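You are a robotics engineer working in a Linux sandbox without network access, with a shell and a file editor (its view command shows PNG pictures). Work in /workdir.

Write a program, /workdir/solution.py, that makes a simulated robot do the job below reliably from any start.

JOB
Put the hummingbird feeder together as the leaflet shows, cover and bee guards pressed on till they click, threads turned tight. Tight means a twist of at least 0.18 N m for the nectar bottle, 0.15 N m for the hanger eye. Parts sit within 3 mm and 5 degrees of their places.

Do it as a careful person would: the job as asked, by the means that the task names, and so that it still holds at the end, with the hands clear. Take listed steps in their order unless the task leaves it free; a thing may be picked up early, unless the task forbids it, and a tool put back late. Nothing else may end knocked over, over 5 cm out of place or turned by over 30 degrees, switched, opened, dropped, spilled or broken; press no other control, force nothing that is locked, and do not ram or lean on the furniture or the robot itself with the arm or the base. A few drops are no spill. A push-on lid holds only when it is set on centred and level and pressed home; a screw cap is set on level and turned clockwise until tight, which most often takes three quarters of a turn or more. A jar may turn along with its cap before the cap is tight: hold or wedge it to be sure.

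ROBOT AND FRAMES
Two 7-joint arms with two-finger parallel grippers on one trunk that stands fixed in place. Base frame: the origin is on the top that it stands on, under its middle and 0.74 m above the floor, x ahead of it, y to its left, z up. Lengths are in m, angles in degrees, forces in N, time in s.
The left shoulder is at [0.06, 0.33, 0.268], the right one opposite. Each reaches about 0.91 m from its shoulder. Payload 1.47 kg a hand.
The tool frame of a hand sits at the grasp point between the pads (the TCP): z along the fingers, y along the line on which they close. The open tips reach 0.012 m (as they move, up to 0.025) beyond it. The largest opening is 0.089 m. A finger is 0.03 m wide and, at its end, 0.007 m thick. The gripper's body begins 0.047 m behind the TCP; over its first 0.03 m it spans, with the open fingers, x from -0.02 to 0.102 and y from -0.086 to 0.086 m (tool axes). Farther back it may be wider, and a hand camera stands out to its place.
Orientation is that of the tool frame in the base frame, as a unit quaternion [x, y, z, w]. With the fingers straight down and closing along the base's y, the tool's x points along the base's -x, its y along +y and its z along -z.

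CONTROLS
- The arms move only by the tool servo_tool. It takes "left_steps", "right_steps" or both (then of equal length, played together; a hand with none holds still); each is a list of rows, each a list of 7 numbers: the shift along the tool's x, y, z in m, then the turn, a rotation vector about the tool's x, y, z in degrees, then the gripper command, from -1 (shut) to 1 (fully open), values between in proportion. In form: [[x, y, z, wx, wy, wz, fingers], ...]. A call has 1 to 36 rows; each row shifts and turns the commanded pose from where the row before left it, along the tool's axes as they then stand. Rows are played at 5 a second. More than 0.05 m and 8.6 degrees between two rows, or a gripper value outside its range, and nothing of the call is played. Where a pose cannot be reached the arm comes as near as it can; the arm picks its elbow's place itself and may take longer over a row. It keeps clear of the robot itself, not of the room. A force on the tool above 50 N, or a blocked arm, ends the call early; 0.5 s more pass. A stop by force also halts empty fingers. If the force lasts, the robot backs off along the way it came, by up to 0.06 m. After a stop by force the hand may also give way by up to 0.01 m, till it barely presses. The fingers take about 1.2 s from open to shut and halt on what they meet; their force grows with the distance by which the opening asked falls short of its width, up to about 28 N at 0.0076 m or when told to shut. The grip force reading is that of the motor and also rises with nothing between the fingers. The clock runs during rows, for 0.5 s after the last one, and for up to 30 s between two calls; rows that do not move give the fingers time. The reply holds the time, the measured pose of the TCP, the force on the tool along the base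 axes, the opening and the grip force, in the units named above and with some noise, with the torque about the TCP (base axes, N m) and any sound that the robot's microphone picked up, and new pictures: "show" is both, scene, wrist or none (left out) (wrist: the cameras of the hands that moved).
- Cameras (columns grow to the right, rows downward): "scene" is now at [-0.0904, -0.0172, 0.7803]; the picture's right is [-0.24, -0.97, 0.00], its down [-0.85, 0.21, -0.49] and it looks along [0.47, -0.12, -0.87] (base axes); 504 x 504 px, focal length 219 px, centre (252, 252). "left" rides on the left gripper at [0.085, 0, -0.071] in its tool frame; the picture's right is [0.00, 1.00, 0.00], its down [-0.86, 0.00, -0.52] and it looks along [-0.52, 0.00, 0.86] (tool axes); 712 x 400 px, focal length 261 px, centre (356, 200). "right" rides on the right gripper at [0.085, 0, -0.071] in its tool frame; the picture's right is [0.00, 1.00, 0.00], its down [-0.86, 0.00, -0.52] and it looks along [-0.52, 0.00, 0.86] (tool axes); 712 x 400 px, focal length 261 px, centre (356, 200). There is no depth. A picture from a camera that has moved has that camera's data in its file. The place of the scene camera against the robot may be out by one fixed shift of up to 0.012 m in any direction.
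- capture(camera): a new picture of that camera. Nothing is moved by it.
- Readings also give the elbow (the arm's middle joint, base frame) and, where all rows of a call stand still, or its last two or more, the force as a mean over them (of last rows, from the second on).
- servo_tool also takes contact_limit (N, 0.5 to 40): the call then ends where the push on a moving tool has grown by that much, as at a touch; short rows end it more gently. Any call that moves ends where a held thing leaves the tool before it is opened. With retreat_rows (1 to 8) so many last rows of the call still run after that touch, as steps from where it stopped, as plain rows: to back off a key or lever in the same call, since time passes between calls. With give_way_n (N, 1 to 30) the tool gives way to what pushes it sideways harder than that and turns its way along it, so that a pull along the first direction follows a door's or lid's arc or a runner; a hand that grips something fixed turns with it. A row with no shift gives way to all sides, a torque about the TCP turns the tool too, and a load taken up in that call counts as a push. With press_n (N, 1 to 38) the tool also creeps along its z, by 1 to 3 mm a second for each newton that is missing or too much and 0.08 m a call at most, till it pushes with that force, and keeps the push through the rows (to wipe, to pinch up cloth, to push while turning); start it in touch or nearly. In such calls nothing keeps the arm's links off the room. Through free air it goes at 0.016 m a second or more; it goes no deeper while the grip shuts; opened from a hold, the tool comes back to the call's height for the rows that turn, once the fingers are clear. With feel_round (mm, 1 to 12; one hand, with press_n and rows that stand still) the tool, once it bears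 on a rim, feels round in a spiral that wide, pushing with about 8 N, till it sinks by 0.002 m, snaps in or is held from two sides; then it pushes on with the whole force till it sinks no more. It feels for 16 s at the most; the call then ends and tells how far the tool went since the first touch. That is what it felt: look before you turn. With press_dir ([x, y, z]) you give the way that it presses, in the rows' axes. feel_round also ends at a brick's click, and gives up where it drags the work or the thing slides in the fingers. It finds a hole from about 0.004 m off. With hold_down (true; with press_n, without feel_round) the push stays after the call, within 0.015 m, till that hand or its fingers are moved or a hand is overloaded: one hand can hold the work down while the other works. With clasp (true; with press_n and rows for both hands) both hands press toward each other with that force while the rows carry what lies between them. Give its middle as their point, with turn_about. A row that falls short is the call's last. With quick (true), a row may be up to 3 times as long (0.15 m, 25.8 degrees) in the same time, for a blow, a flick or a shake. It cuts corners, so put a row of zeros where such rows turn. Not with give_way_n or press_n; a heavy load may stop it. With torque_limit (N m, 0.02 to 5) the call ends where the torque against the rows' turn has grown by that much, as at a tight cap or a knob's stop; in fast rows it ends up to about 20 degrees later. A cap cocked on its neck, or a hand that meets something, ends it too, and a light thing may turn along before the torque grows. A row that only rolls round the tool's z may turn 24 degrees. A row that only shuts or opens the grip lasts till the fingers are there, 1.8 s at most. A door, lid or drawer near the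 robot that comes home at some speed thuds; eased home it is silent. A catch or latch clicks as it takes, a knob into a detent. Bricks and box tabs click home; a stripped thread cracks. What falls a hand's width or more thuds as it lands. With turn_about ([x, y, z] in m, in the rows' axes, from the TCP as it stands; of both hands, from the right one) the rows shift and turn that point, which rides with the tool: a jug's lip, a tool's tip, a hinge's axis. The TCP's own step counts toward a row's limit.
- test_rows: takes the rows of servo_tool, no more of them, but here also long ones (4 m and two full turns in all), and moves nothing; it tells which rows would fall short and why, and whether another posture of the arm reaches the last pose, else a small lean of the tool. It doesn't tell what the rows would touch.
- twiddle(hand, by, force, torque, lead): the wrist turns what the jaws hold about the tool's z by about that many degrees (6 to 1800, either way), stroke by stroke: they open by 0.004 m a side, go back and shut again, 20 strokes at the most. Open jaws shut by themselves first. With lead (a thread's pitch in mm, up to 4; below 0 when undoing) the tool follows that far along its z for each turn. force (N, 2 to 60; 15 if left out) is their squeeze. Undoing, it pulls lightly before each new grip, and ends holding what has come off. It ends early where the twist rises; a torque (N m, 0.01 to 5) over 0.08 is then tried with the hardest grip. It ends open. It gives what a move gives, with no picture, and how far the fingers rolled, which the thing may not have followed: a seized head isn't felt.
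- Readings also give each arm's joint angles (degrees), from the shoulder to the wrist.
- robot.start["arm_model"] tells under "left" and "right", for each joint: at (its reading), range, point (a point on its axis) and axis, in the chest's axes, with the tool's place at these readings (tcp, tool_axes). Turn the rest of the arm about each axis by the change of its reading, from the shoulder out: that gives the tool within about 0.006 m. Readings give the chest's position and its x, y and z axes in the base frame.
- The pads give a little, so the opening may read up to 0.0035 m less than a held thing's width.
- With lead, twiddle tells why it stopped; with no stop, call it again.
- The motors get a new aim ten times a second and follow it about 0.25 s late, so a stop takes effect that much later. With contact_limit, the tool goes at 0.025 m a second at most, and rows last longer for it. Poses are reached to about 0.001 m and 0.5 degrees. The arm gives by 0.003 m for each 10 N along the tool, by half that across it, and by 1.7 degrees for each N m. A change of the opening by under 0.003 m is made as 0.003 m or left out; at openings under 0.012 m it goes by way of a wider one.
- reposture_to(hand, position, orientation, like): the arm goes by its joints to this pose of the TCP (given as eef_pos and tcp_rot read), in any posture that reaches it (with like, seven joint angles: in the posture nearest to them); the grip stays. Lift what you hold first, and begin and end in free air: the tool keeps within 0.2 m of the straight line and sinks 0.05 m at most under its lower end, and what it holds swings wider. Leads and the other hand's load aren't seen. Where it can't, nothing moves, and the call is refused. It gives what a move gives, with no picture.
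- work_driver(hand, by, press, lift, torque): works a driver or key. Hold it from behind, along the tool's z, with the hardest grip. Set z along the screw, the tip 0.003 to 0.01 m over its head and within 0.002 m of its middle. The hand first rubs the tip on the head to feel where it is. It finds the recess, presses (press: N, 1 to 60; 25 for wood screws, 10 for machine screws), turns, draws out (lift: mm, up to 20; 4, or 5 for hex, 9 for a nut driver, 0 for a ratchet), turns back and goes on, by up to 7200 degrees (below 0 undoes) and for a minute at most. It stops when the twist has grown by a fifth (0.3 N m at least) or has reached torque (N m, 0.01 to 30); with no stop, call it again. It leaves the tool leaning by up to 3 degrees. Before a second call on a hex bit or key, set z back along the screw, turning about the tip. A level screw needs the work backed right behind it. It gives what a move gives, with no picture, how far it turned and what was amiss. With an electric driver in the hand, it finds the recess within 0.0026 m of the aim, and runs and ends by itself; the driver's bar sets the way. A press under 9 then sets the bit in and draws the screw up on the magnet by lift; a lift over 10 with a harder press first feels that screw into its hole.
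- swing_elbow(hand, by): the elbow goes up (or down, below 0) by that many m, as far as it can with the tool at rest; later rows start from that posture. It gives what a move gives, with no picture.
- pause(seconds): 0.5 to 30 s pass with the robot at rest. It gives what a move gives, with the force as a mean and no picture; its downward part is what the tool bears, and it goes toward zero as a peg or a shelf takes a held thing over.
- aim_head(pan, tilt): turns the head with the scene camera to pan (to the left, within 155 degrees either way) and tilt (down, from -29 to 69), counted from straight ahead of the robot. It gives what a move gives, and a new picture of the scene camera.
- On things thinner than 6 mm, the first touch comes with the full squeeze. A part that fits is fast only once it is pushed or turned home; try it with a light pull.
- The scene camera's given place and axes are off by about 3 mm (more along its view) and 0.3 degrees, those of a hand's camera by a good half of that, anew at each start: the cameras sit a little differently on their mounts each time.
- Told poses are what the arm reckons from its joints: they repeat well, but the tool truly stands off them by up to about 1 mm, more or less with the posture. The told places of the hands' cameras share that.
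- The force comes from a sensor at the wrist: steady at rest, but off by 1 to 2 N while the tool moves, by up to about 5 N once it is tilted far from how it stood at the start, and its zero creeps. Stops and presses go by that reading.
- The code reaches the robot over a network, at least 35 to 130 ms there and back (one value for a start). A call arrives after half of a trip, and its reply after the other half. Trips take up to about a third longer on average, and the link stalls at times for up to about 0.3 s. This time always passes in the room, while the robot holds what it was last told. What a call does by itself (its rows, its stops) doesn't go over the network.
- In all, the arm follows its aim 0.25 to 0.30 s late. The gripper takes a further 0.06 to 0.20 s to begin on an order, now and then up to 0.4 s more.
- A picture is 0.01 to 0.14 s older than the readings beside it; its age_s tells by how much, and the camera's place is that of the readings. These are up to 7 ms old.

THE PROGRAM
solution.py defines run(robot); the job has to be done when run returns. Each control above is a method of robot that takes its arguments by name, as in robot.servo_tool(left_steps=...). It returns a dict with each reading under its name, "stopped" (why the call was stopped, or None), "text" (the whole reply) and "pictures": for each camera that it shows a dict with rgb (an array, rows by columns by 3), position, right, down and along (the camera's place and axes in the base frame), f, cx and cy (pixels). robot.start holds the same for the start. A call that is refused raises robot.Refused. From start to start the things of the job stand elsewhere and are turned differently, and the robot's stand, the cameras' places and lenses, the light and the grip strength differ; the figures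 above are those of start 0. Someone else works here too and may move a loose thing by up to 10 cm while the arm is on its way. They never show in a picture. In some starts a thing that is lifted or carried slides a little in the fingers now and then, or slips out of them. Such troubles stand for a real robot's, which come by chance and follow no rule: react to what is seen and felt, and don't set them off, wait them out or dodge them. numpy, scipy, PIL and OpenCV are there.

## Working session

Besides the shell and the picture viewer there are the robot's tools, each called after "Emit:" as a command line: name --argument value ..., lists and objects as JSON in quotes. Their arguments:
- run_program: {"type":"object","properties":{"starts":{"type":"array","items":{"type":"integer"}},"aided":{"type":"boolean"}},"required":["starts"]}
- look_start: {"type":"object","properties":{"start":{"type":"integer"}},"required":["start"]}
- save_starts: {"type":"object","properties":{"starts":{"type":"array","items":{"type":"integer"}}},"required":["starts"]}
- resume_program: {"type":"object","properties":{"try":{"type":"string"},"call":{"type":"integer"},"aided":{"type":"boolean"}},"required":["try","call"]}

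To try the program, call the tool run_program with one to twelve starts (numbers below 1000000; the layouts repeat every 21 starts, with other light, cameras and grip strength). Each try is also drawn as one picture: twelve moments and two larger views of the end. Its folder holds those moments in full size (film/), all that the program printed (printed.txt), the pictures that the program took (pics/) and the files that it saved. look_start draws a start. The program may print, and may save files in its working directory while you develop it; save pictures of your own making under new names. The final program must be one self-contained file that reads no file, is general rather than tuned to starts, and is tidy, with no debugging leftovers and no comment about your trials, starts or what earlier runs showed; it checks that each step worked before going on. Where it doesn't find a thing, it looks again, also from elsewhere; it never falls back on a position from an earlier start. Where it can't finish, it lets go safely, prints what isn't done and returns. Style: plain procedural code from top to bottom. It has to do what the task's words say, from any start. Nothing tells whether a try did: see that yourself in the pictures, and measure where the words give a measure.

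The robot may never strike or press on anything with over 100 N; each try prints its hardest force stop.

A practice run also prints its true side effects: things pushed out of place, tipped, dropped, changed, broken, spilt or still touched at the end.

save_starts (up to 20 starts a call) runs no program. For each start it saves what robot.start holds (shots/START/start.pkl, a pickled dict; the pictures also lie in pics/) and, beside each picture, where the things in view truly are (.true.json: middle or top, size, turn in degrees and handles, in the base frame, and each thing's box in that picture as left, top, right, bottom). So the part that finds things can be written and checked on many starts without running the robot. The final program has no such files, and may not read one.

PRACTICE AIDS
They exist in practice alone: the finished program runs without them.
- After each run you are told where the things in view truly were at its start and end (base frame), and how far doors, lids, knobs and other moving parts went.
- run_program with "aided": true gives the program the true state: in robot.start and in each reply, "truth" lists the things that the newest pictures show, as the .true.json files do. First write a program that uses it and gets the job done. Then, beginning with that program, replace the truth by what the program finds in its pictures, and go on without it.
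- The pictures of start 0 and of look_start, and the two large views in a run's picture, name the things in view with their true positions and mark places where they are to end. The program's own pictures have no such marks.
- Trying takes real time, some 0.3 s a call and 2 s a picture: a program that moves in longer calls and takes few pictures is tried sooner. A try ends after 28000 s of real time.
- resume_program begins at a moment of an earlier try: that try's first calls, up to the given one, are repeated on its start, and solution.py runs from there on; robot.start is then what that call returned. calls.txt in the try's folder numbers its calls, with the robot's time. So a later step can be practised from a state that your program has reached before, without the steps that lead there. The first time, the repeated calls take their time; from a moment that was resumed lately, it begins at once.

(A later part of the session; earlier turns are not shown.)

```bash
cd /workdir; ls; wc -l src/*; cat dev/fake.py
```

```text
__pycache__
dev
pics
runs
shots
solution.py
src
start0
tmp
   87 src/00_head.py
  143 src/10_arm.py
   58 src/20_parts.py
  122 src/30_view.py
   76 src/35_room.py
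  169 src/40_find.py
  263 src/45_measure.py
  255 src/50_space.py
  257 src/55_grips.py
  259 src/60_move.py
  430 src/70_work.py
    4 src/build.sh
 2123 total
# offline logic test: python fake.py seed...   (seed<21: true layout; else a shuffled layout with troubles)
import os; os.environ['OMP_NUM_THREADS']=os.environ['OPENBLAS_NUM_THREADS']='1'
exec(open('/workdir/dev/load.py').read())
cv2.setNumThreads(1)
import copy, traceback, io, contextlib
W=SimpleNamespace()
def size_of(t): return [(t.pose[:3,3],RADIUS[t.kind])] if stands(t.pose) else [(carried(t.pose,z*HEIGHT[t.kind]*UP),RADIUS[t.kind]) for z in (0.1,0.3,0.5,0.7,0.9)]
def room_for(t,others):
    g=[]; F=leaflet_faces(W.leaflet); low=FIXED_SPHERES[FIXED_SPHERES[:,2]<0.1]
    for p,r in size_of(t):
        p=p*[1,1,0]
        g+=[(W.table[:,2]-W.table[:,:2]@p[:2]).min()-r,(F[:,:3]@p+F[:,3]).max()-r-0.02,(flat_distance(low[:,:3],p)-low[:,3]).min()-r+0.01]
        g+=[flat_distance(p,p2)-r-(0.0905 if o.kind=='basin' and W.on else r2) for o in others if o is not t for p2,r2 in size_of(o)]
    return min(g)
def far(t): return min(flat_distance(middle_of(t.kind,t.pose),SHOULDER[h]) for h in HANDS)
def newpose(kind,p,rng):
    y=rng.uniform(0,7); return lying(kind,p,y) if kind in('bottle','eye') else upright(np.r_[p[:2],0],y)
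def make(seed):
    rng=W.rng=np.random.default_rng(seed); L=seed%21; world(L); W.table,W.leaflet,W.things=S.table,S.leaflet,S.things; W.on=[]
    if seed>=21:
        old=[middle_of(t.kind,t.pose) for t in W.things]; new=[]
        for t in sorted(W.things,key=lambda t:-RADIUS[t.kind]):
            for _ in range(3000):
                p=(middle_of(t.kind,t.pose) if t.kind=='basin' else old[rng.integers(len(old))])+rng.normal(0,0.07,3); t.pose=newpose(t.kind,p,rng)
                if room_for(t,new)>0.025 and far(t)<0.8: break
            new.append(t)
    r=rawviews(L)[0][1]; W.q={h:np.radians(r[h+'_joint angles']) for h in HANDS}; W.cmd={h:tool_at(h,W.q[h]) for h in HANDS}
    W.w=dict.fromkeys(HANDS,WIDE_OPEN); W.held=None; W.t=0; W.calls=0; W.pics=0; W.log=[]; W.twist=0; W.hits={}; W.high=0; W.sunk=0
    W.moves=set(rng.choice(40,2)) if seed>=21 else set(); W.slip=0.01 if seed>=21 and rng.random()<0.4 else 0
    W.scene={i:rawviews(L)[k][0] for i,k in ((None,0),(110,3),(-110,4),(0,5))}; W.pan=0
def log(*a): W.log.append('%5.0f '%W.t+' '.join(np.array2string(x,precision=2) if isinstance(x,np.ndarray) else '%.2f'%x if isinstance(x,float) else str(x) for x in a))
def basin(): return next((t for t in W.things if t.kind=='basin'),None)
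def truthful(f):
    keep=S.table,S.leaflet,S.things,S.mounted; S.table,S.leaflet,S.things,S.mounted=W.table,W.leaflet,W.things,W.on
    try: return f()
    finally: S.table,S.leaflet,S.things,S.mounted=keep
def collide(h,q,travel):
    p=tool_at(h,q[-1])[:3,3]; skip=[] if travel else [t for t in W.things if flat_distance(middle_of(t.kind,t.pose),p)<RADIUS[t.kind]+0.04]
    g=truthful(lambda:gaps_of(h,q,hand_shape(W.w[h],W.held if W.held and W.held.hand==h else None),skip,False,standing_spheres(OTHER[h],W.q[OTHER[h]]))).min(0)
    for n,x,lim in zip('wall leaflet floor things self fixed ownbase other'.split(),g,(0.008,0.015,0.06,0.003,0.01,0.005,0.005,0.03)):
        if x<-lim: W.hits[n]=min(W.hits.get(n,0),round(float(x+lim),3)); log('HIT',n,h,float(x+lim),p)
def drop(h):
    ld=W.held; T=tool_at(h,W.q[h])@ld.pose; W.held=None; b=basin()
    if b and T[2,2]>0.99 and abs(T[2,3]-SEAT.get(ld.kind,9))<0.012 and seat_here(ld.kind,T): 
        if ld.kind in TIGHT and W.twist==0: W.loose=ld; W.screwed=T; return
        W.on.append((ld.kind,np.linalg.inv(b.pose)@T)); W.twist=0; W.sunk=0; return
    t=SimpleNamespace(kind=ld.kind,pose=upright(T[:3,3]*[1,1,0],yaw_of(T[:3,0])) if T[2,2]>0.95 else lying(ld.kind,middle_of(ld.kind,T),yaw_of(T[:3,2])) if ld.kind in LYING_HEIGHT else upright(T[:3,3]*[1,1,0]))
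    if carried(T,np.vstack(SOLIDS[ld.kind]))[:,2].min()>0.01:
        for k in range(999):
            t.pose=newpose(t.kind,T[:3,3]+W.rng.normal(0,0.01+k*0.001,3),W.rng)
            if room_for(t,W.things)>0.005: break
        log('FELL',t.kind,T[:3,3],t.pose[:3,3])
    W.things.append(t)
def seat_here(kind,T):
    b=basin()
    if b is None or kind=='basin': return False
    return min(flat_distance(T[:3,3],port_pose(b.pose,k,0)[:3,3] if kind in('flower','guard') else b.pose[:3,3]) for k in range(5))<0.003
class Refused(Exception): pass
class Fake:
    Refused=Refused
    def read(s,stopped=None,text='',pics=None):
        r=dict(t=W.t,stopped=stopped,text=text,pictures=pics or {}); W.calls+=1
        if W.calls>4000: raise RuntimeError('too many calls')
        for h in HANDS:
            T=tool_at(h,W.q[h]); r.update({h+'_eef_pos':T[:3,3],h+'_tcp_rot':Rotation.from_matrix(T[:3,:3]).as_quat(),h+'_joint angles':W.q[h]/DEG,h+'_gripper_width':W.w[h],h+'_ft_torque':[0,0,W.twist],h+'_wrist_force':[0,0,0]})
        return r
    def pic(s,cam):
        W.pics+=1
        if cam=='scene':
            c=W.scene[0]; R=turn_about_axis(2,W.pan*DEG); o=np.array([-0.15,0,0])
            return dict(rgb=np.full((504,504,3),120,np.uint8),f=219,cx=252,cy=252,position=o+R@(c['position']-o),right=R@c['right'],down=R@c['down'],along=R@c['along'])
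        return dict(rgb=np.full((400,712,3),120,np.uint8),f=261,cx=356,cy=200)
    def capture(s,camera):
        if W.pics-14 in W.moves and S.held is None:
            p=tool_at(camera,W.q[camera])[:3,3]; t=min(W.things,key=lambda t:flat_distance(t.pose[:3,3],p)); old=t.pose
            for _ in range(99):
                t.pose=shifted(old,heading(W.rng.uniform(0,7))*W.rng.uniform(0.04,0.1))
                if room_for(t,W.things)>0.02 and far(t)<0.8 and not(t.kind=='basin' and W.on): log('MOVED',t.kind,t.pose[:3,3]); break
            else: t.pose=old
        return dict(pictures={camera:s.pic(camera)})
    def aim_head(s,pan,tilt): W.pan=pan; W.t+=2; return s.read(pics={'scene':s.pic('scene')})
    def slip(s,h):
        if W.held and W.held.hand==h and W.rng.random()<W.slip*3: drop(h); W.w[h]=0; return 'the held thing left the tool'
    def reposture_to(s,hand,position,orientation,like):
        q=np.radians(like); line=joint_line(W.q[hand],q); collide(hand,line,True); W.t+=0.8+np.abs(q-W.q[hand]).max()/0.9
        if W.held and W.held.hand==hand: W.high=max(W.high,link_frames(hand,line)[0][:,7,2].max())
        W.q[hand]=q; W.cmd[hand]=tool_at(hand,q); return s.read(s.slip(hand))
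    def put(s,h,T):
        q=steered(h,W.q[h][None],T)[0]
        if (q>JOINT_MIN).all() and (q<JOINT_MAX).all(): W.q[h]=q; return True
    def servo_tool(s,left_steps=None,right_steps=None,contact_limit=None,press_n=None,torque_limit=None):
        h='left' if left_steps else 'right'; rows=left_steps or right_steps; stopped=None; text=''; qs=[W.q[h]]; W.t+=0.6; ld=W.held if W.held and W.held.hand==h else None
        for row in rows:
            assert np.linalg.norm(row[:3])<=0.05 and (np.linalg.norm(row[3:6])<=8.6 or (abs(row[3])+abs(row[4])<1e-3 and abs(row[5])<=24) or log('BIGTURN',row)),row
            W.t+=0.2; T=W.cmd[h]=W.cmd[h]@pose(row[:3],Rotation.from_rotvec(np.radians(row[3:6])).as_matrix())
            if ld:
                P=T@ld.pose; k=ld.kind; seated=seat_here(k,P)
                if seated and press_n and k in CLICK_FORCE and press_n>=20 and not W.sunk: W.sunk=LAST_WAY[k]; text='snap'
                if seated and press_n and k in TIGHT:
                    W.sunk=min(LAST_WAY[k],W.sunk+row[5]/360*0.004)
                    if W.sunk==LAST_WAY[k]: W.twist=0.3; stopped='torque' if torque_limit else None
                gap=P[2,3]-(SEAT[k]+LAST_WAY[k]*(k!='ring')-W.sunk) if seated else carried(P,np.vstack(SOLIDS[k]))[:,2].min()
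                if press_n or (gap<-1e-4 and contact_limit): T=W.cmd[h]=shifted(T,-min(gap,0.01)*UP); stopped=stopped or (None if press_n else 'touch')
            if not s.put(h,T): log('SHORT',h,T[:3,3],W.q[h]/DEG)
            qs.append(W.q[h])
            if stopped: break
        want=(rows[-1][6]+1)/2*WIDE_OPEN; T=tool_at(h,W.q[h]); collide(h,np.array(qs),False)
        if ld and want>ld.width: drop(h); ld=None
        if not ld:
            W.w[h]=want
            if want==0 and getattr(W,'loose',None): W.held=W.loose; W.loose=None; W.held.pose=np.linalg.inv(T)@W.screwed; W.w[h]=W.held.width
            elif want==0:
                for t in W.things:
                    if any(np.abs(o.tool-T)[:3,3].max()<0.005 for o in grip_options(t.kind,t.pose,[round(np.arcsin(np.clip(T[2,0],-1,1))/DEG),W.lean])):
                        W.held=load_for(h,t,T); W.w[h]=W.held.width; W.things=[x for x in W.things if x is not t]; break
        if stopped: W.cmd[h]=T
        return s.read(stopped,text)
def all_parts(): return [(t.kind,t.pose) for t in W.things]+[(k,basin().pose@T) for k,T in W.on]
def colour_mask(view,colour):
    m=np.zeros(view.rgb.shape[:2],bool)
    for k,T in all_parts():
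        if COLOUR[k]==colour: m|=silhouette(view,SOLIDS[k],T)&~(silhouette(view,RING_HOLE,T) if k=='ring' else np.False_)
    return m
def nearest(view,kind,T,d):
    for k,P in all_parts():
        if k==kind and np.linalg.norm(middle_of(k,P)-middle_of(k,T))<d and np.abs(project(view,middle_of(k,P))/view.centre-1).max()<0.9: return P
def has_socket(view,T): return nearest(view,'cover',T,0.05) is not None
def measure(view,kind,T,reach):
    P=nearest(view,kind,T,0.012); return (T,0) if P is None else (P,0.9)
def shows(view,kind,T): return float(nearest(view,kind,T,0.008) is not None)
def measure_load(view,load): return load.pose,0.9
def measure_feeder(view,T,kind,port):
    P=basin().pose
    if flat_distance(P[:3,3],T[:3,3])>0.012: return None
    top=[x for k,x in W.on if k in('ring','cover')]
    if top:
        P=upright(P[:3,3],yaw_of(T[:3,0])+wrapped(yaw_of((P@top[-1])[:3,0])-yaw_of(T[:3,0]),FIFTH))
        W.on[:]=[(k,np.linalg.inv(P)@basin().pose@x) for k,x in W.on]; basin().pose=P; return P
    return upright(P[:3,3],yaw_of(T[:3,0]))
def calibrate(hand,view): pass
def find_table(v): return W.table
def find_leaflet(v): return W.leaflet
def _wrap(name,show):
    f=globals()[name]
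    def g(*a,**k):
        log('>',name,*show(*a,**k))
        try: return f(*a,**k)
        except Setback as e:
            if not getattr(e,'told',0):
                log('SETBACK',e); e.told=1; W.setbacks.append(str(e)); pickle.dump({a:b for a,b in vars(S).items() if a not in('robot','log','check')},open('/workdir/tmp/fake/%d_%d.pkl'%(W.seed,len(W.setbacks)),'wb'))
            raise
    globals()[name]=g
def _pk(t,p): W.lean=p.lean; return t.kind,t.pose[:2,3],p.hand,'lean',p.lean,'cost',float(p.cost),(p.postures[0]/DEG).astype(int)
_wrap('pick_up',_pk); _wrap('set_down',lambda t,e:(list(t),e)); _wrap('put_on',lambda:(S.held.kind,S.held.hand)); _wrap('search',lambda k:(k,)); _wrap('mount',lambda k:(k,'=====')); _wrap('shift',lambda t,h:(t.kind,t.pose[:3,3])); _wrap('recover',lambda:()); _wrap('clear_round',lambda t:(t.kind,)); _wrap('look_closer',lambda t:(t.kind,))
_wrap('follow',lambda h,p:(h,len(p)-1,(p[-1]/DEG).astype(int)))
def trial(seed):
    make(seed); W.seed=seed; W.setbacks=[]; W.loose=None; R=Fake(); R.start=R.read(pics={c:R.pic(c) for c in CAMERAS}); S.log=S.check=lambda *a:None; t0=time.process_time(); out=io.StringIO()
    try:
        with contextlib.redirect_stdout(out): run(R)
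    except Exception: log(traceback.format_exc()); W.setbacks.append('EXC '+traceback.format_exc().strip().split('\n')[-1][:80])
    open('/workdir/tmp/fake/%d.txt'%seed,'w').write('\n'.join(W.log)+'\n')
    sb={}; [sb.__setitem__(x,sb.get(x,0)+1) for x in W.setbacks]
    return '%d %s n=%d t=%.0f cpu=%.0f high=%.2f shifts=%d search=%d %s %s'%(seed,'ok' if len(W.on)==15 else 'FAIL',len(W.on),W.t,time.process_time()-t0,W.high,sum('> shift' in l for l in W.log),sum('> search' in l for l in W.log),W.hits or '',sb or '')
if __name__=='__main__':
    os.makedirs('/workdir/tmp/fake',exist_ok=True)
    from multiprocessing import Pool
    seeds=[s for a in sys.argv[1:] for s in (range(*map(int,a.split(':'))) if ':' in a else [int(a)])]
    with Pool(2) as p:
        for r in p.imap(trial,seeds): print(r,flush=True)
```

```bash
cd /workdir; cat src/00_head.py src/60_move.py
```

```text
"""Assembles the hummingbird feeder: ring, cover, flowers, bee guards, bottle, ant moat, hanger eye.

Lengths are in metres and angles in radians unless a name or a comment says otherwise. A pose is a 4 x 4 matrix
in the base frame. A part's own frame sits in the middle of its underside, with z up its axis.
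"""
from itertools import product
from types import SimpleNamespace

import cv2
import numpy as np
from scipy import ndimage
from scipy.optimize import least_squares
from scipy.spatial.transform import Rotation

HANDS = ('left', 'right')
CAMERAS = HANDS + ('scene',)
OTHER = {'left': 'right', 'right': 'left'}
MM = 0.001
DEG = np.pi / 180
UP = np.array([0., 0, 1])
FIFTH = 72 * DEG

S = SimpleNamespace()


class Setback(Exception):
    """An attempt went wrong and has to be begun again."""


# ---------------------------------------------------------------- poses

def turn_about_axis(axis, angle):
    """Rotation matrices about a coordinate axis (0, 1, 2) for an angle or an array of angles."""
    angle = np.asarray(angle, float)
    i, j = (axis + 1) % 3, (axis + 2) % 3
    R = np.zeros(angle.shape + (3, 3))
    R[..., axis, axis] = 1
    R[..., i, i] = R[..., j, j] = np.cos(angle)
    R[..., j, i] = np.sin(angle)
    R[..., i, j] = -R[..., j, i]
    return R


def pose(position, axes=np.eye(3)):
    T = np.eye(4)
    T[:3, :3], T[:3, 3] = axes, position
    return T


def upright(position, yaw=0.0):
    return pose(position, turn_about_axis(2, yaw))


def shifted(T, by):
    return pose(T[:3, 3] + by, T[:3, :3])


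def carried(T, points):
    """Points given in the frame T, in the frame that T is given in."""
    return np.asarray(points) @ T[:3, :3].T + T[:3, 3]


def heading(yaw):
    return np.stack([np.cos(yaw), np.sin(yaw), np.zeros_like(yaw)], -1)


def yaw_of(vector):
    return np.arctan2(vector[1], vector[0])


def wrapped(angle, period=2 * np.pi):
    return (angle + period / 2) % period - period / 2


def flat_distance(a, b):
    return np.linalg.norm((np.asarray(a) - b)[..., :2], axis=-1)


def tool_axes(yaw, lean=0.0):
    """Fingers down with the camera side toward yaw; a positive lean raises the camera side."""
    return turn_about_axis(2, yaw) @ turn_about_axis(1, -lean) @ np.diag([1., -1, -1])


def circle(radius, z=0.0, n=24):
    return radius * heading(np.arange(n) * 2 * np.pi / n) + z * UP


# ---------------------------------------------------------------- moving and looking

def command(name, **arguments):
    S.reading = getattr(S.robot, name)(**arguments)
    S.clicks += 'snap' in S.reading['text'] or 'click' in S.reading['text']
    return S.reading['stopped']


def check_hold(hand):
    """Raises a setback if the part in a hand is gone, or is caught somewhere else in the fingers."""
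    load = load_of(hand)
    if load is not None and opening(hand) < load.width - 0.0027:
        load.width = 0
        set_fingers(hand, 0)
        load.width = opening(hand)
        S.held = load if load.width > 0.002 else None
        raise Setback(f'the {load.kind} slipped')


def move(hand, goal=None, width=None, step=0.04, turn=8 * DEG, rest=0, **options):
    """Takes the tool straight to a pose and rests for some rows; gives the reason if it was stopped."""
    if width is not None:
        S.fingers[hand] = float(np.clip(2 * width / WIDE_OPEN - 1, -1, 1))
    way = [S.aim[hand]] + ([] if goal is None else poses_between(S.aim[hand], goal, step, turn))
    steps = [np.linalg.inv(A) @ B for A, B in zip(way, way[1:])] + [np.eye(4)] * rest
    rows = [np.r_[D[:3, 3], Rotation.from_matrix(D[:3, :3]).as_rotvec() / DEG, S.fingers[hand]].round(7).tolist()
            for D in steps]
    stopped = None
    while rows and not stopped:
        stopped, rows = command('servo_tool', **{hand + '_steps': rows[:36]}, **options), rows[36:]
    astray = stopped or 'press_n' in options or np.linalg.norm((tool(hand) - way[-1])[:3, 3]) > 0.004
    S.aim[hand] = tool(hand) if astray else way[-1]
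    check_hold(hand)
    return stopped


def go(hand, goal, **options):
    """A move through free air."""
    stopped = move(hand, goal, **options)
    if stopped or np.linalg.norm((tool(hand) - goal)[:3, 3]) > 0.004:
        raise Setback(f'the {hand} arm did not get through: {stopped}')


def set_fingers(hand, width):
    move(hand, width=width, rest=1)


def press(hand, force, rows):
    return move(hand, rest=rows, press_n=force)


def is_at(hand, T, distance, angle):
    D = np.linalg.inv(tool(hand)) @ T
    return np.linalg.norm(D[:3, 3]) < distance and Rotation.from_matrix(D[:3, :3]).magnitude() < angle


def hop_to(hand, q, halvings=2):
    """Takes an arm to a posture by its joints, in shorter hops or by rows if it must; gives whether it is there."""
    T = tool_at(hand, q)
    try:
        stopped = command('reposture_to', hand=hand, position=T[:3, 3].tolist(), like=(q / DEG).tolist(),
                          orientation=Rotation.from_matrix(T[:3, :3]).as_quat().tolist())
        S.aim[hand] = tool(hand) if stopped else T
        check_hold(hand)
        if stopped:
            raise Setback(f'the {hand} arm was stopped on its way: {stopped}')
    except S.robot.Refused:
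        S.log('REFUSED', joints(hand) / DEG, q / DEG)  # dev
        if halvings:
            return all(hop_to(hand, goal, halvings - 1) for goal in ((joints(hand) + q) / 2, q))
        go(hand, T, step=0.02, turn=5 * DEG)
    return np.abs(link_frames(hand, joints(hand))[0] - link_frames(hand, q)[0]).max() < 0.04


def follow(hand, path):
    """Gives whether the arm kept to the path up to its end."""
    legs = [(a, b) for a, b in zip(path, path[1:]) if np.abs(b - a).max() > 0.5 * DEG]
    return all(hop_to(hand, q) for a, b in legs for q in hops(hand, a, b))


def reach_posture(hand, q):
    """Takes an arm to a posture by a free way, seeking a new one if it strays; gives whether it got there."""
    for _ in range(3):
        path = find_path(hand, q)
        if path is None or follow(hand, path):
            return path is not None
        S.log('STRAYED', hand, joints(hand) / DEG)  # dev
    return False


def swept_spheres(hand, postures):
    centres, radii, _ = arm_spheres(hand, postures, hand_shape(WIDE_OPEN, load_of(hand)))
    swept = np.column_stack([centres.reshape(-1, 3), np.tile(radii, len(centres))])
    return swept[np.unique(np.round(swept / 0.025), axis=0, return_index=True)[1]]


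def make_room(hand, postures):
    """Takes the other arm clear of these postures and, if it can, of the way to them; gives whether there is room."""
    other, now = OTHER[hand], joints(OTHER[hand])
    needed, wished = swept_spheres(hand, postures), swept_spheres(hand, joint_line(joints(hand), postures[0], 0.1))

    def gaps(q):
        centres, radii, link = arm_spheres(other, q, shape_now(other))
        return np.array([sphere_gaps(centres[:, link > 0], radii[link > 0], swept)[0] for swept in (needed, wished)])

    if gaps(now).min() > 0.035:
        return True
    parks = with_rolls(S.upright[other], [np.clip(now[6], -2.4, 2.4), 0])
    reach = link_frames(other, parks)[0][:, 7] - SHOULDER[other] * [1, 1, 0]
    parks = parks[(reach[:, 2] > 0.25) & (flat_distance(reach, 0) < 0.5)]
    parks = np.vstack([now, parks[clearance(other, parks, shape_now(other), travelling=True) > 0.005]])
    room = np.array([gaps(q) for q in parks])
    merit = (np.interp(room, [-0.03, 0.04, 0.12], [0, 1, 1.4]) @ [2, 1] - 0.25 * np.abs(parks - now)[:, 0]
             - 0.05 * np.abs(parks - now).sum(axis=1))
    return any(reach_posture(other, parks[k]) for k in [k for k in np.argsort(-merit) if room[k, 0] > 0.012][:4])


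def travel(hand, postures):
    """Brings an arm to the first of some postures, with the other arm clear of them all."""
    if not (make_room(hand, postures) and reach_posture(hand, postures[0])):
        S.dead_ends.append((hand, postures[0]))
        raise Setback(f'no free way for the {hand} arm')
    S.last_hand = hand


def rise_clear(hand, spare=0.0):
    """Lifts a hand straight up until it is high enough over the table and the things on it to travel."""
    for _ in range(6):
        _, _, floor, things = gaps_of(hand, joints(hand), shape_now(hand), travelling=True)[0, :4]
        if min(floor, things) > spare - 0.005 or tool(hand)[2, 3] > 0.36:
            return
        move(hand, shifted(S.aim[hand], 0.04 * UP), step=0.02)


def hand_picture(hand):
    move(hand, rest=1)
    return S.robot.capture(camera=hand)['pictures'][hand]


def scene_picture(pan):
    command('aim_head', pan=float(pan), tilt=60)
    return S.reading['pictures']['scene']


def look(camera, pan=0):
    """Takes a picture with a hand's camera or, at a pan in degrees, with the head's, and notes what it shows."""
    picture = scene_picture(pan) if camera == 'scene' else hand_picture(camera)
    if camera in HANDS and opening(camera) > WIDE_OPEN - 0.4 * MM and len(S.mountings[camera]) < 12:
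        calibrate(camera, read_view(camera, picture))
    view = read_view(camera, picture)
    notice(view)
    return view


def go_to_lookout(hand, roll):
    """Takes a hand high up near where it is, with its wrist rolled so; gives whether there was a straight way."""
    places = link_frames(hand, S.upright[hand])[0][:, 7]
    high = (places[:, 2] > 0.4) & (flat_distance(places, SHOULDER[hand]) < 0.4)
    nearest = np.argsort(np.linalg.norm(places[high] - tool(hand)[:3, 3], axis=1))[:6]
    others = standing_spheres(OTHER[hand], joints(OTHER[hand]))
    for q in with_rolls(S.upright[hand][high][nearest], [roll]):
        ends = np.array([joints(hand), q])
        room = gaps_of(hand, q, shape_now(hand), travelling=True, others=others)
        if room.min() > 0 and way_tester(hand, ends)(*ends)[1]:
            try:
                follow(hand, ends)
            except Setback:
                rise_clear(hand)
            return True
    return False


def survey():
    """Finds the table, the leaflet and the parts in sight, from the head and from both hands held high."""
    taken = [(camera, S.robot.start, picture) for camera, picture in S.robot.start['pictures'].items()]

    def take(camera, pan=0):
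        picture = scene_picture(pan) if camera == 'scene' else hand_picture(camera)
        taken.append((camera, S.reading, picture))

    def views(cameras):
        latest, found = S.reading, []
        for camera, reading, picture in taken:
            S.reading = reading
            found += [read_view(camera, picture)] if camera in cameras else []
        S.reading = latest
        return found

    for pan in (110, -110, 0):
        take('scene', pan)
    S.table = find_table(views(['scene']))
    for hand in HANDS:
        move(hand, raised(S.aim[hand], min(0.41, S.aim[hand][2, 3] + 0.17)), WIDE_OPEN)
        take(hand)
    take('scene')
    S.leaflet = find_leaflet(views(CAMERAS))
    for hand in HANDS:
        for roll in np.copysign(DEG, joints(hand)[6]) * np.array([130, 20, -90]):
            if go_to_lookout(hand, roll):
                take(hand)
    take('scene')
    S.leaflet = None
    S.table = find_table(views(CAMERAS))
    S.leaflet = find_leaflet(views(CAMERAS))
    S.cells = level_grid(np.zeros(3), 1.2, 0.025).reshape(-1, 3)
    S.cells = S.cells[inside_table(S.cells) > 0.01]
    S.seen = np.zeros(len(S.cells), bool)
    for view in views(HANDS):
        calibrate(view.camera, view)
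    for view in views(CAMERAS):
        notice(view)


def known(kind):
    return [thing for thing in S.things if thing.kind == kind]


def lookouts():
    """Free postures above the table, each with its hand and with the cells of the table that its camera would show."""
    found = []
    for hand in HANDS:
        postures = with_rolls(S.upright[hand], np.array([-140, -50, 50, 140]) * DEG)
        postures = postures[link_frames(hand, postures)[0][:, 7, 2] > 0.25]
        for q in postures[clearance(hand, postures, hand_shape(WIDE_OPEN), travelling=True) > 0.01]:
            camera = SimpleNamespace(pose=tool_at(hand, q) @ CAMERA_MOUNT, f=261, centre=np.array([356, 200]))
            found.append((hand, q, in_plain_sight(camera, S.cells)))
    return [lookout for lookout in found if load_of(lookout[0]) is None]


def search(kind):
    """Looks over the table from more and more places until a part of this kind turns up."""
    wanted = np.where(S.seen, 1., 4.) * S.random.uniform(0.2, 1, len(S.seen))
    for pan in (0, 110, -110):
        wanted[look('scene', pan).cells] *= 0.3
        if known(kind):
            return
    places = lookouts()
    for _ in range(14):
        hand, q, cells = max(places, key=lambda p: p[2] @ wanted / (3 + np.abs(p[1] - joints(p[0])).max()))
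        wanted[cells] *= 0.4
        try:
            set_fingers(hand, WIDE_OPEN)
            travel(hand, q[None])
        except Setback:
            continue
        for camera in (hand, 'scene'):
            wanted[look(camera).cells] *= 0.3
        if known(kind):
            return
    raise Setback(f'the {kind} is nowhere to be seen')


def find(kind):
    """The likeliest thing of a kind on the table."""
    if not known(kind):
        search(kind)
    return max(known(kind), key=lambda thing: thing.trust / (1 + 9 * thing.misses))
```

```bash
cd /workdir; cat src/70_work.py
```

```text
# ---------------------------------------------------------------- picking up and setting down

def replace(thing, T):
    """Puts a measured pose in the list of things."""
    exact = SimpleNamespace(kind=thing.kind, pose=T, trust=EXACT, misses=thing.misses)
    forget(thing)
    enter(exact)
    return exact


def examine(view, thing):
    """A thing as a close picture shows it, at its place or near there."""
    kind, middle = thing.kind, middle_of(thing.kind, thing.pose)
    near = sorted((flat_distance(middle_of(kind, new.pose), middle), k) for k, new in enumerate(view.sightings)
                  if new.kind == kind)
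    starts = [thing.pose] + [view.sightings[k].pose for apart, k in near[:1] if apart < 0.13]
    fits = [measure(view, kind, T, 0.006) for T in starts]
    S.log('examine', kind, [(T[:2, 3] / MM, fit, shows(view, kind, T)) for T, fit in fits])  # dev
    T, fit = max(fits, key=lambda found: found[1] * (shows(view, kind, found[0]) > 0.3))
    if fit > 0.25 and shows(view, kind, T) > 0.3:
        return replace(thing, T)
    thing.misses += 1
    if thing.misses > 1 or not near or near[0][0] > 0.03:
        forget(thing)
    raise Setback(f'the {kind} is not where it was')


def look_closer(thing):
    """Measures a thing that has only been seen from afar; gives whether that was done."""
    if thing.trust < EXACT:
        target, plans = middle_of(thing.kind, thing.pose), []
        for hand, yaw, lean, distance in product(HANDS, np.arange(0, 360, 30), (0, 30, 60), (0.22, 0.34)):
            stop = look_pose(tool_axes(yaw * DEG, lean * DEG), target, distance, 0.15)
            plans.append(plan_visit(hand, [stop], hand_shape(WIDE_OPEN)))
            if plans[-1]:
                plans[-1].cost += lean / 30 + 5 * distance
        for plan in sorted(filter(None, plans), key=preference)[:1]:
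            set_fingers(plan.hand, WIDE_OPEN)
            travel(plan.hand, plan.postures)
            return examine(look(plan.hand), thing) is not None
        forget(thing)
        return True
    return False


def pick_up(thing, plan):
    hand, kind, grip = plan.hand, thing.kind, plan.stops[2]
    set_fingers(hand, WIDE_OPEN)
    travel(hand, plan.postures)
    for looks_left in (3, 2, 1, 0):
        before, thing = thing, examine(look(hand), thing)
        if stands(thing.pose) != stands(before.pose):
            raise Setback(f'the {kind} lies otherwise than it seemed')
        expected = shifted(grip, middle_of(kind, thing.pose) - middle_of(kind, before.pose))
        grips = sorted((option.tool for option in grip_options(kind, thing.pose, [plan.lean])),
                       key=lambda T: np.abs((T - expected) * [1, 1, 1, 5]).sum())
        here = next(filter(None, (plan_pick(hand, thing, T, joints(hand)) for T in grips[:3])), None)
        if here is None:
            raise Setback(f'the {kind} needs another grip')
        if not make_room(hand, here.postures):
            raise Setback(f'no room for the {hand} arm')
        _, looking, over, grip, lifted = here.stops
        if is_at(hand, looking, 0.012, 20 * DEG) or not looks_left:
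            break
        go(hand, looking)
    load = load_for(hand, thing, grip)
    thing.misses += 1
    go(hand, over, width=load.opened, rest=1)
    blocked = move(hand, grip, step=0.004, contact_limit=5)
    if blocked and tool(hand)[2, 3] > grip[2, 3] + 0.002:
        thing.trust = 0
        raise Setback(f'the fingers came down on something at the {kind}')
    set_fingers(hand, 0)
    S.check('gripped', thing)  # dev
    if abs(opening(hand) - load.width) > min(0.0035, 0.5 * load.width):
        missed, thing.trust = opening(hand), 0
        set_fingers(hand, load.opened)
        raise Setback(f'the grip on the {kind} is {missed / MM:.0f} mm wide')
    S.held = load_for(hand, thing, tool(hand))
    S.held.width = opening(hand)
    forget(thing)
    go(hand, shifted(S.aim[hand], 0.012 * UP), step=0.006)
    go(hand, lifted, step=0.025)
    if kind in ('ring', 'basin'):
        examine_load(look(hand))


def examine_load(view):
    """Notes how the held part sits in the fingers; one that has slid has to be gripped anew."""
    load = S.held
    S.check('load', load)  # dev
    if load.kind in ('ring', 'basin'):
        found, fit = measure_hanging(view, load)
        load.pose = found if fit > 0.3 else load.pose
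    elif slide := measure_slide(view, load):
        load.pose = shifted(load.pose, slide * UP)
        raise Setback(f'the {load.kind} slid in the fingers')


def release():
    load, S.held = S.held, None
    set_fingers(load.hand, load.opened)


def lower_and_release(end):
    """Lowers the held part until the table takes it, at about this pose of the tool, and lifts the hand away."""
    hand = S.held.hand
    if not move(hand, shifted(end, 0.004 * UP), step=0.002, contact_limit=3):
        move(hand, shifted(end, -0.012 * UP), step=0.001, contact_limit=3)
    release()
    move(hand, shifted(S.aim[hand], 0.12 * UP), step=0.025)


def set_down(takers, erect):
    """Sets the held part on a free place of the table."""
    load, hand = S.held, S.held.hand
    for _ in range(3):
        plan = plan_setting_down(load, takers, [], erect)
        if plan is None:
            break
        travel(hand, plan.postures)
        look(hand)
        if room_round(middle_of(load.kind, plan.place)[None], [])[0] > footprint(load.kind, erect):
            go(hand, shifted(plan.stops[1], 0.025 * UP), step=0.01, contact_limit=8)
            lower_and_release(plan.stops[1])
            enter(SimpleNamespace(kind=load.kind, pose=plan.place, trust=2000, misses=0))
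            S.feeder_yaw = yaw_of(plan.place[:3, 0]) if load.kind == 'basin' else S.feeder_yaw
            return
    raise Setback(f'no place to set the {load.kind} down')


def shift(thing, takers):
    """Stands a thing up or brings it to where one of the takers can grip it from above; gives whether it could."""
    plan = plan_moving(thing, takers)
    if plan:
        pick_up(thing, plan)
        S.shifts += 1
        set_down(takers, plan.erect)
    return plan is not None


def clear_round(thing):
    """Takes away one of the loose parts that crowd a thing."""
    def apart(other):
        return flat_distance(middle_of(other.kind, other.pose), middle_of(thing.kind, thing.pose)) - RADIUS[other.kind]

    movable = [other for other in S.things if other is not thing and not (other.kind == 'basin' and S.mounted)]
    for other in sorted(movable, key=lambda other: apart(other) - HEIGHT[other.kind] * stands(other.pose))[:3]:
        if apart(other) < 0.2 and shift(other, HANDS):
            return
    raise Setback(f'the {thing.kind} is out of reach')


def fetch(kind, ports):
    """Gets a part into a hand that can mount it, gripped from above."""
    for _ in range(6):
        feeder, thing = find('basin'), find(kind)
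        takers = serving_costs(kind, feeder, ports, [thing])
        if not takers:
            clear_round(feeder)
            continue
        for plan in sorted(pick_plans(thing, takers, [0]), key=preference)[:10] if stands(thing.pose) else []:
            if any(any(mounting_plans(plan.load, feeder, port, [thing])) for port in ports):
                pick_up(thing, plan)
                return
        if not shift(thing, takers):
            thing.misses += 1
            if find(kind) is thing and not look_closer(thing):
                clear_round(thing)
    raise Setback(f'the {kind} cannot be gripped from above')


# ---------------------------------------------------------------- mounting

FEEL_OFFSETS = np.vstack([np.zeros(3), circle(1, 0, 6)[[0, 3, 1, 4, 2, 5]], circle(1.9, 0, 10)])
FEEL_STEP = {'ring': 2.5, 'cover': 2, 'flower': 1.1, 'guard': 1.1, 'bottle': 1.3, 'moat': 1.1, 'eye': 1.5}
LAST_WAY = {'ring': 0.001, 'cover': 0.006, 'flower': 0, 'guard': 0.003, 'bottle': 0.009, 'moat': 0, 'eye': 0.004}
CLICK_FORCE = {'cover': (28, 37), 'guard': (20, 28)}


def turned_to_match(view, T):
    """Of the five ways in which the feeder may be turned, the one in which the picture shows the parts on its ports."""
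    turns = [T @ upright([0, 0, 0], k * FIFTH) for k in range(5)]
    scores = [sum(shows(view, kind, turned @ place) for kind, place in S.mounted if kind in ('flower', 'guard'))
              for turned in turns]
    return turns[np.argmax(np.array(scores) + [0.45, 0, 0, 0, 0])]


def examine_feeder(view, kind, port=None):
    """The feeder as a close picture shows it, or None."""
    feeder = find('basin')
    for T in [feeder.pose] + [new.pose for new in view.sightings if new.kind == 'basin']:
        T = measure_feeder(view, upright(T[:3, 3], S.feeder_yaw), kind, port)
        if T is not None:
            T = turned_to_match(view, T) if kind in ('flower', 'guard') else T
            S.feeder_yaw = yaw_of(T[:3, 0])
            for other in known('basin'):
                forget(other)
            S.check('feeder', T)  # dev
            return replace(feeder, T)
    feeder.misses, feeder.trust = feeder.misses + 1, 0
    return None


def free_ports(kind):
    if kind not in ('flower', 'guard'):
        return [0]
    taken = [round(yaw_of(T[:3, 3]) / FIFTH) % 5 for name, T in S.mounted if name == kind]
    return [port for port in range(5) if port not in taken]


def bring_to_feeder():
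    """Carries the held part to the feeder and measures its place there; gives the feeder and the part's seat."""
    load, hand = S.held, S.held.hand
    for _ in range(4):
        before = find('basin')
        before.pose = upright(before.pose[:3, 3], S.feeder_yaw)
        plans = [plan for port in free_ports(load.kind) for plan in mounting_plans(load, before, port)]
        if not plans:
            raise Setback(f'the {load.kind} cannot be mounted with this grip')
        plan = min(plans, key=preference)
        travel(hand, plan.postures)
        view = look(hand)
        examine_load(view)
        feeder = examine_feeder(view, load.kind, plan.port)
        if feeder is None:
            look('scene', yaw_of(before.pose[:3, 3]) / DEG * 0.8)
            continue
        if not S.mounted and S.setbacks < 3 and not workable(feeder):
            raise Setback('the basin stands in an awkward place')
        change = feeder.pose @ np.linalg.inv(before.pose)
        if flat_distance(feeder.pose[:3, 3], before.pose[:3, 3]) < 0.012 and abs(yaw_of(change[:3, 0])) < 8 * DEG:
            return feeder, change @ plan.seat
    raise Setback('the feeder cannot be made out')


def underside(hand):
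    """The height of the held part's underside."""
    return (tool(hand) @ S.held.pose)[2, 3]


def insert(hand, kind, seat):
    """Lowers the held part over or into its mate, feeling round for the way in where it is stopped."""
    end, entry = seat @ np.linalg.inv(S.held.pose), ENTRY[kind] - SEAT[kind]
    over = shifted(end, (entry + 0.025) * UP)
    go(hand, raised(S.aim[hand], over[2, 3]))
    go(hand, raised(over, S.aim[hand][2, 3] - 0.03), step=0.025)
    for offset in FEEL_OFFSETS * FEEL_STEP[kind] * MM:
        T = shifted(end, end[:3, :3] @ offset * [1, 1, 0])
        move(hand, shifted(T, (entry + 0.0025) * UP), step=0.004, rest=1, contact_limit=4)
        S.check('hover', seat)  # dev
        if move(hand, shifted(T, (entry - 0.006) * UP), step=0.0006, contact_limit=2.5):
            S.log('touch at', underside(hand) / MM)  # dev
            press(hand, 5, 5)
            S.log('pressed to', underside(hand) / MM)  # dev
        if underside(hand) < ENTRY[kind] - 0.0045:
            return
        press(hand, 1, 2)
        move(hand, shifted(S.aim[hand], 0.004 * UP), step=0.004)
    raise Setback(f'the {kind} does not go on')


def lower_home(hand, kind):
    """Lets a part that has gone in slide down as far as it goes lightly; gives whether that is where it should."""
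    left = underside(hand) - SEAT[kind]
    if not move(hand, shifted(S.aim[hand], -(left + 0.002) * UP), step=0.001, contact_limit=3) or left > 0.002:
        press(hand, 4, 4)
    if underside(hand) > SEAT[kind] + LAST_WAY[kind] + 0.003:
        press(hand, 12, 5)
    S.log('home at', underside(hand) / MM)  # dev
    return -0.006 < underside(hand) - SEAT[kind] < LAST_WAY[kind] + 0.003


def click_home(hand, kind, clicks):
    for force in CLICK_FORCE[kind]:
        if S.clicks == clicks:
            press(hand, force, 7)
            S.log('click?', force, S.clicks - clicks, underside(hand) / MM, S.reading[hand + '_wrist_force'])  # dev
    return S.clicks > clicks


def twist(hand):
    return S.reading[hand + '_ft_torque'][2]


def roll(hand, angle, **options):
    return move(hand, S.aim[hand] @ upright([0, 0, 0], angle * DEG), **options)


def tighten(hand, kind, idle):
    """Turns on by small steps under a firm push; gives whether the twist has come well above the one asked for."""
    reached = 0
    for force in (25,) * 7 + (36,) * 5:
        roll(hand, 3, rest=3, press_n=force)
        reached = max(reached, twist(hand) - idle)
        S.log('tighten', force, twist(hand) - idle, underside(hand) / MM)  # dev
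        if reached > 1.5 * TIGHT[kind]:
            break
    return reached > 1.15 * TIGHT[kind]


def screw_tight(hand, kind, idle):
    """Turns the held part down its thread in half turns, pressing so that the feeder does not turn along."""
    load, start = S.held, tool(hand)
    for stroke in range(14):
        stopped = any(roll(hand, 90, turn=12 * DEG, press_n=8, torque_limit=0.08) for _ in range(2))
        S.log('stroke', stopped, underside(hand) / MM, twist(hand) - idle, joints(hand) / DEG)  # dev
        cocked = stopped and stroke == 0
        if stopped and not cocked and tighten(hand, kind, idle):
            return True
        press(hand, 1, 2)
        if not cocked:
            release()
        turned = wrapped(yaw_of(start[:3, :3].T @ S.aim[hand][:3, 0]) / DEG - 90, 360) + 90
        for _ in range(2):
            roll(hand, -turned / 2, turn=22 * DEG)
        move(hand, pose(S.aim[hand][:3, 3], start[:3, :3]))
        if cocked:
            raise Setback(f'the {kind} is cocked on its thread')
        set_fingers(hand, 0)
        S.held = load
        check_hold(hand)
    return False


def put_on():
    """Mounts the held part, lets go of it and checks in a picture that it is in its place."""
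    hand, kind = S.held.hand, S.held.kind
    feeder, seat = bring_to_feeder()
    clicks, idle = S.clicks, twist(hand)
    insert(hand, kind, seat)
    home = lower_home(hand, kind) or S.clicks > clicks
    if home and kind in CLICK_FORCE:
        home = click_home(hand, kind, clicks)
    if home and kind in TIGHT and not screw_tight(hand, kind, idle):
        S.faults.append(f'tightening the {kind}')
    press(hand, 1, 4)
    if not home:
        if kind in TIGHT:
            roll(hand, -40)
        move(hand, shifted(S.aim[hand], 0.05 * UP), step=0.005)
        raise Setback(f'the {kind} did not go home')
    release()
    move(hand, shifted(S.aim[hand], 0.06 * UP), step=0.02)
    S.mounted.append((kind, np.linalg.inv(feeder.pose) @ seat))
    S.check('mounted', kind)  # dev
    if kind == 'ring':
        S.feeder_yaw = yaw_of(seat[:3, 0])
    shown = shows(look(hand), kind, seat)
    S.log('shows', kind, shown)  # dev
    if shown < (0.2 if kind == 'ring' else 0.5):
        S.mounted.pop()
        raise Setback(f'the {kind} is not in its place')


# ---------------------------------------------------------------- the job

ORDER = ['ring', 'cover'] + ['flower'] * 5 + ['guard'] * 5 + ['bottle', 'moat', 'eye']


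def recover():
    """After a setback: lifts the hands clear, puts down what is held and looks at what is under the hand."""
    for hand in HANDS:
        rise_clear(hand)
    if S.held is not None:
        set_down([S.held.hand], S.held.pose[2, 2] < -0.2)
    else:
        set_fingers(S.last_hand, WIDE_OPEN)
        look(S.last_hand)


def persist(step, tries):
    """Does a step, beginning it again after each setback; gives whether it was done."""
    S.shifts, S.dead_ends = 0, []
    for S.setbacks in range(tries):
        try:
            if S.setbacks:
                recover()
            step()
            return True
        except (Setback, S.robot.Refused) as trouble:
            print(f'Setback: {trouble}.')
    return False


def place_basin():
    """Brings the basin to where every step can be done on it, unless it stands there already."""
    basin = find('basin')
    if not workable(basin):
        shift(basin, HANDS)


def mount(kind):
    S.site = find('basin').pose[:3, 3]
    if not S.mounted:
        place_basin()
    fetch(kind, free_ports(kind))
    put_on()


def let_go():
    """Leaves both hands empty and well clear of the work."""
    if S.held is not None:
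        persist(recover, 3)
    if S.held is not None:
        hand = S.held.hand
        lowest = carried(tool(hand) @ S.held.pose, np.vstack(SOLIDS[S.held.kind]))[:, 2].min()
        persist(lambda: lower_and_release(shifted(tool(hand), -lowest * UP)), 1)
    for hand in HANDS:
        rise_clear(hand, 0.05)


def run(robot):
    vars(S).update(
        robot=robot, reading=robot.start, random=np.random.default_rng(0), clicks=0, shifts=0, setbacks=0,
        things=[], mounted=[], faults=[], held=None, site=np.zeros(3), feeder_yaw=0.0, leaflet=None,
        last_hand='right', fingers=dict.fromkeys(HANDS, 1.0), upright={hand: upright_postures(hand) for hand in HANDS},
        table=np.array([[1, 0, 0.3], [0, 1, 0.25], [-1, 0, 0.15], [0, -1, 0.25]]),
        table_colour=dict.fromkeys(CAMERAS, np.full(3, 120.)),
        mount=dict.fromkeys(HANDS, CAMERA_MOUNT), mountings={hand: [] for hand in HANDS})
    S.aim = {hand: tool(hand) for hand in HANDS}
    survey()
    for kind in ORDER:
        if not persist(lambda: mount(kind), 12):
            break
    let_go()
    left_over = S.faults + ORDER[len(S.mounted):]
    print('Not done: ' + ', '.join(left_over) if left_over else 'The feeder is assembled.')
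```

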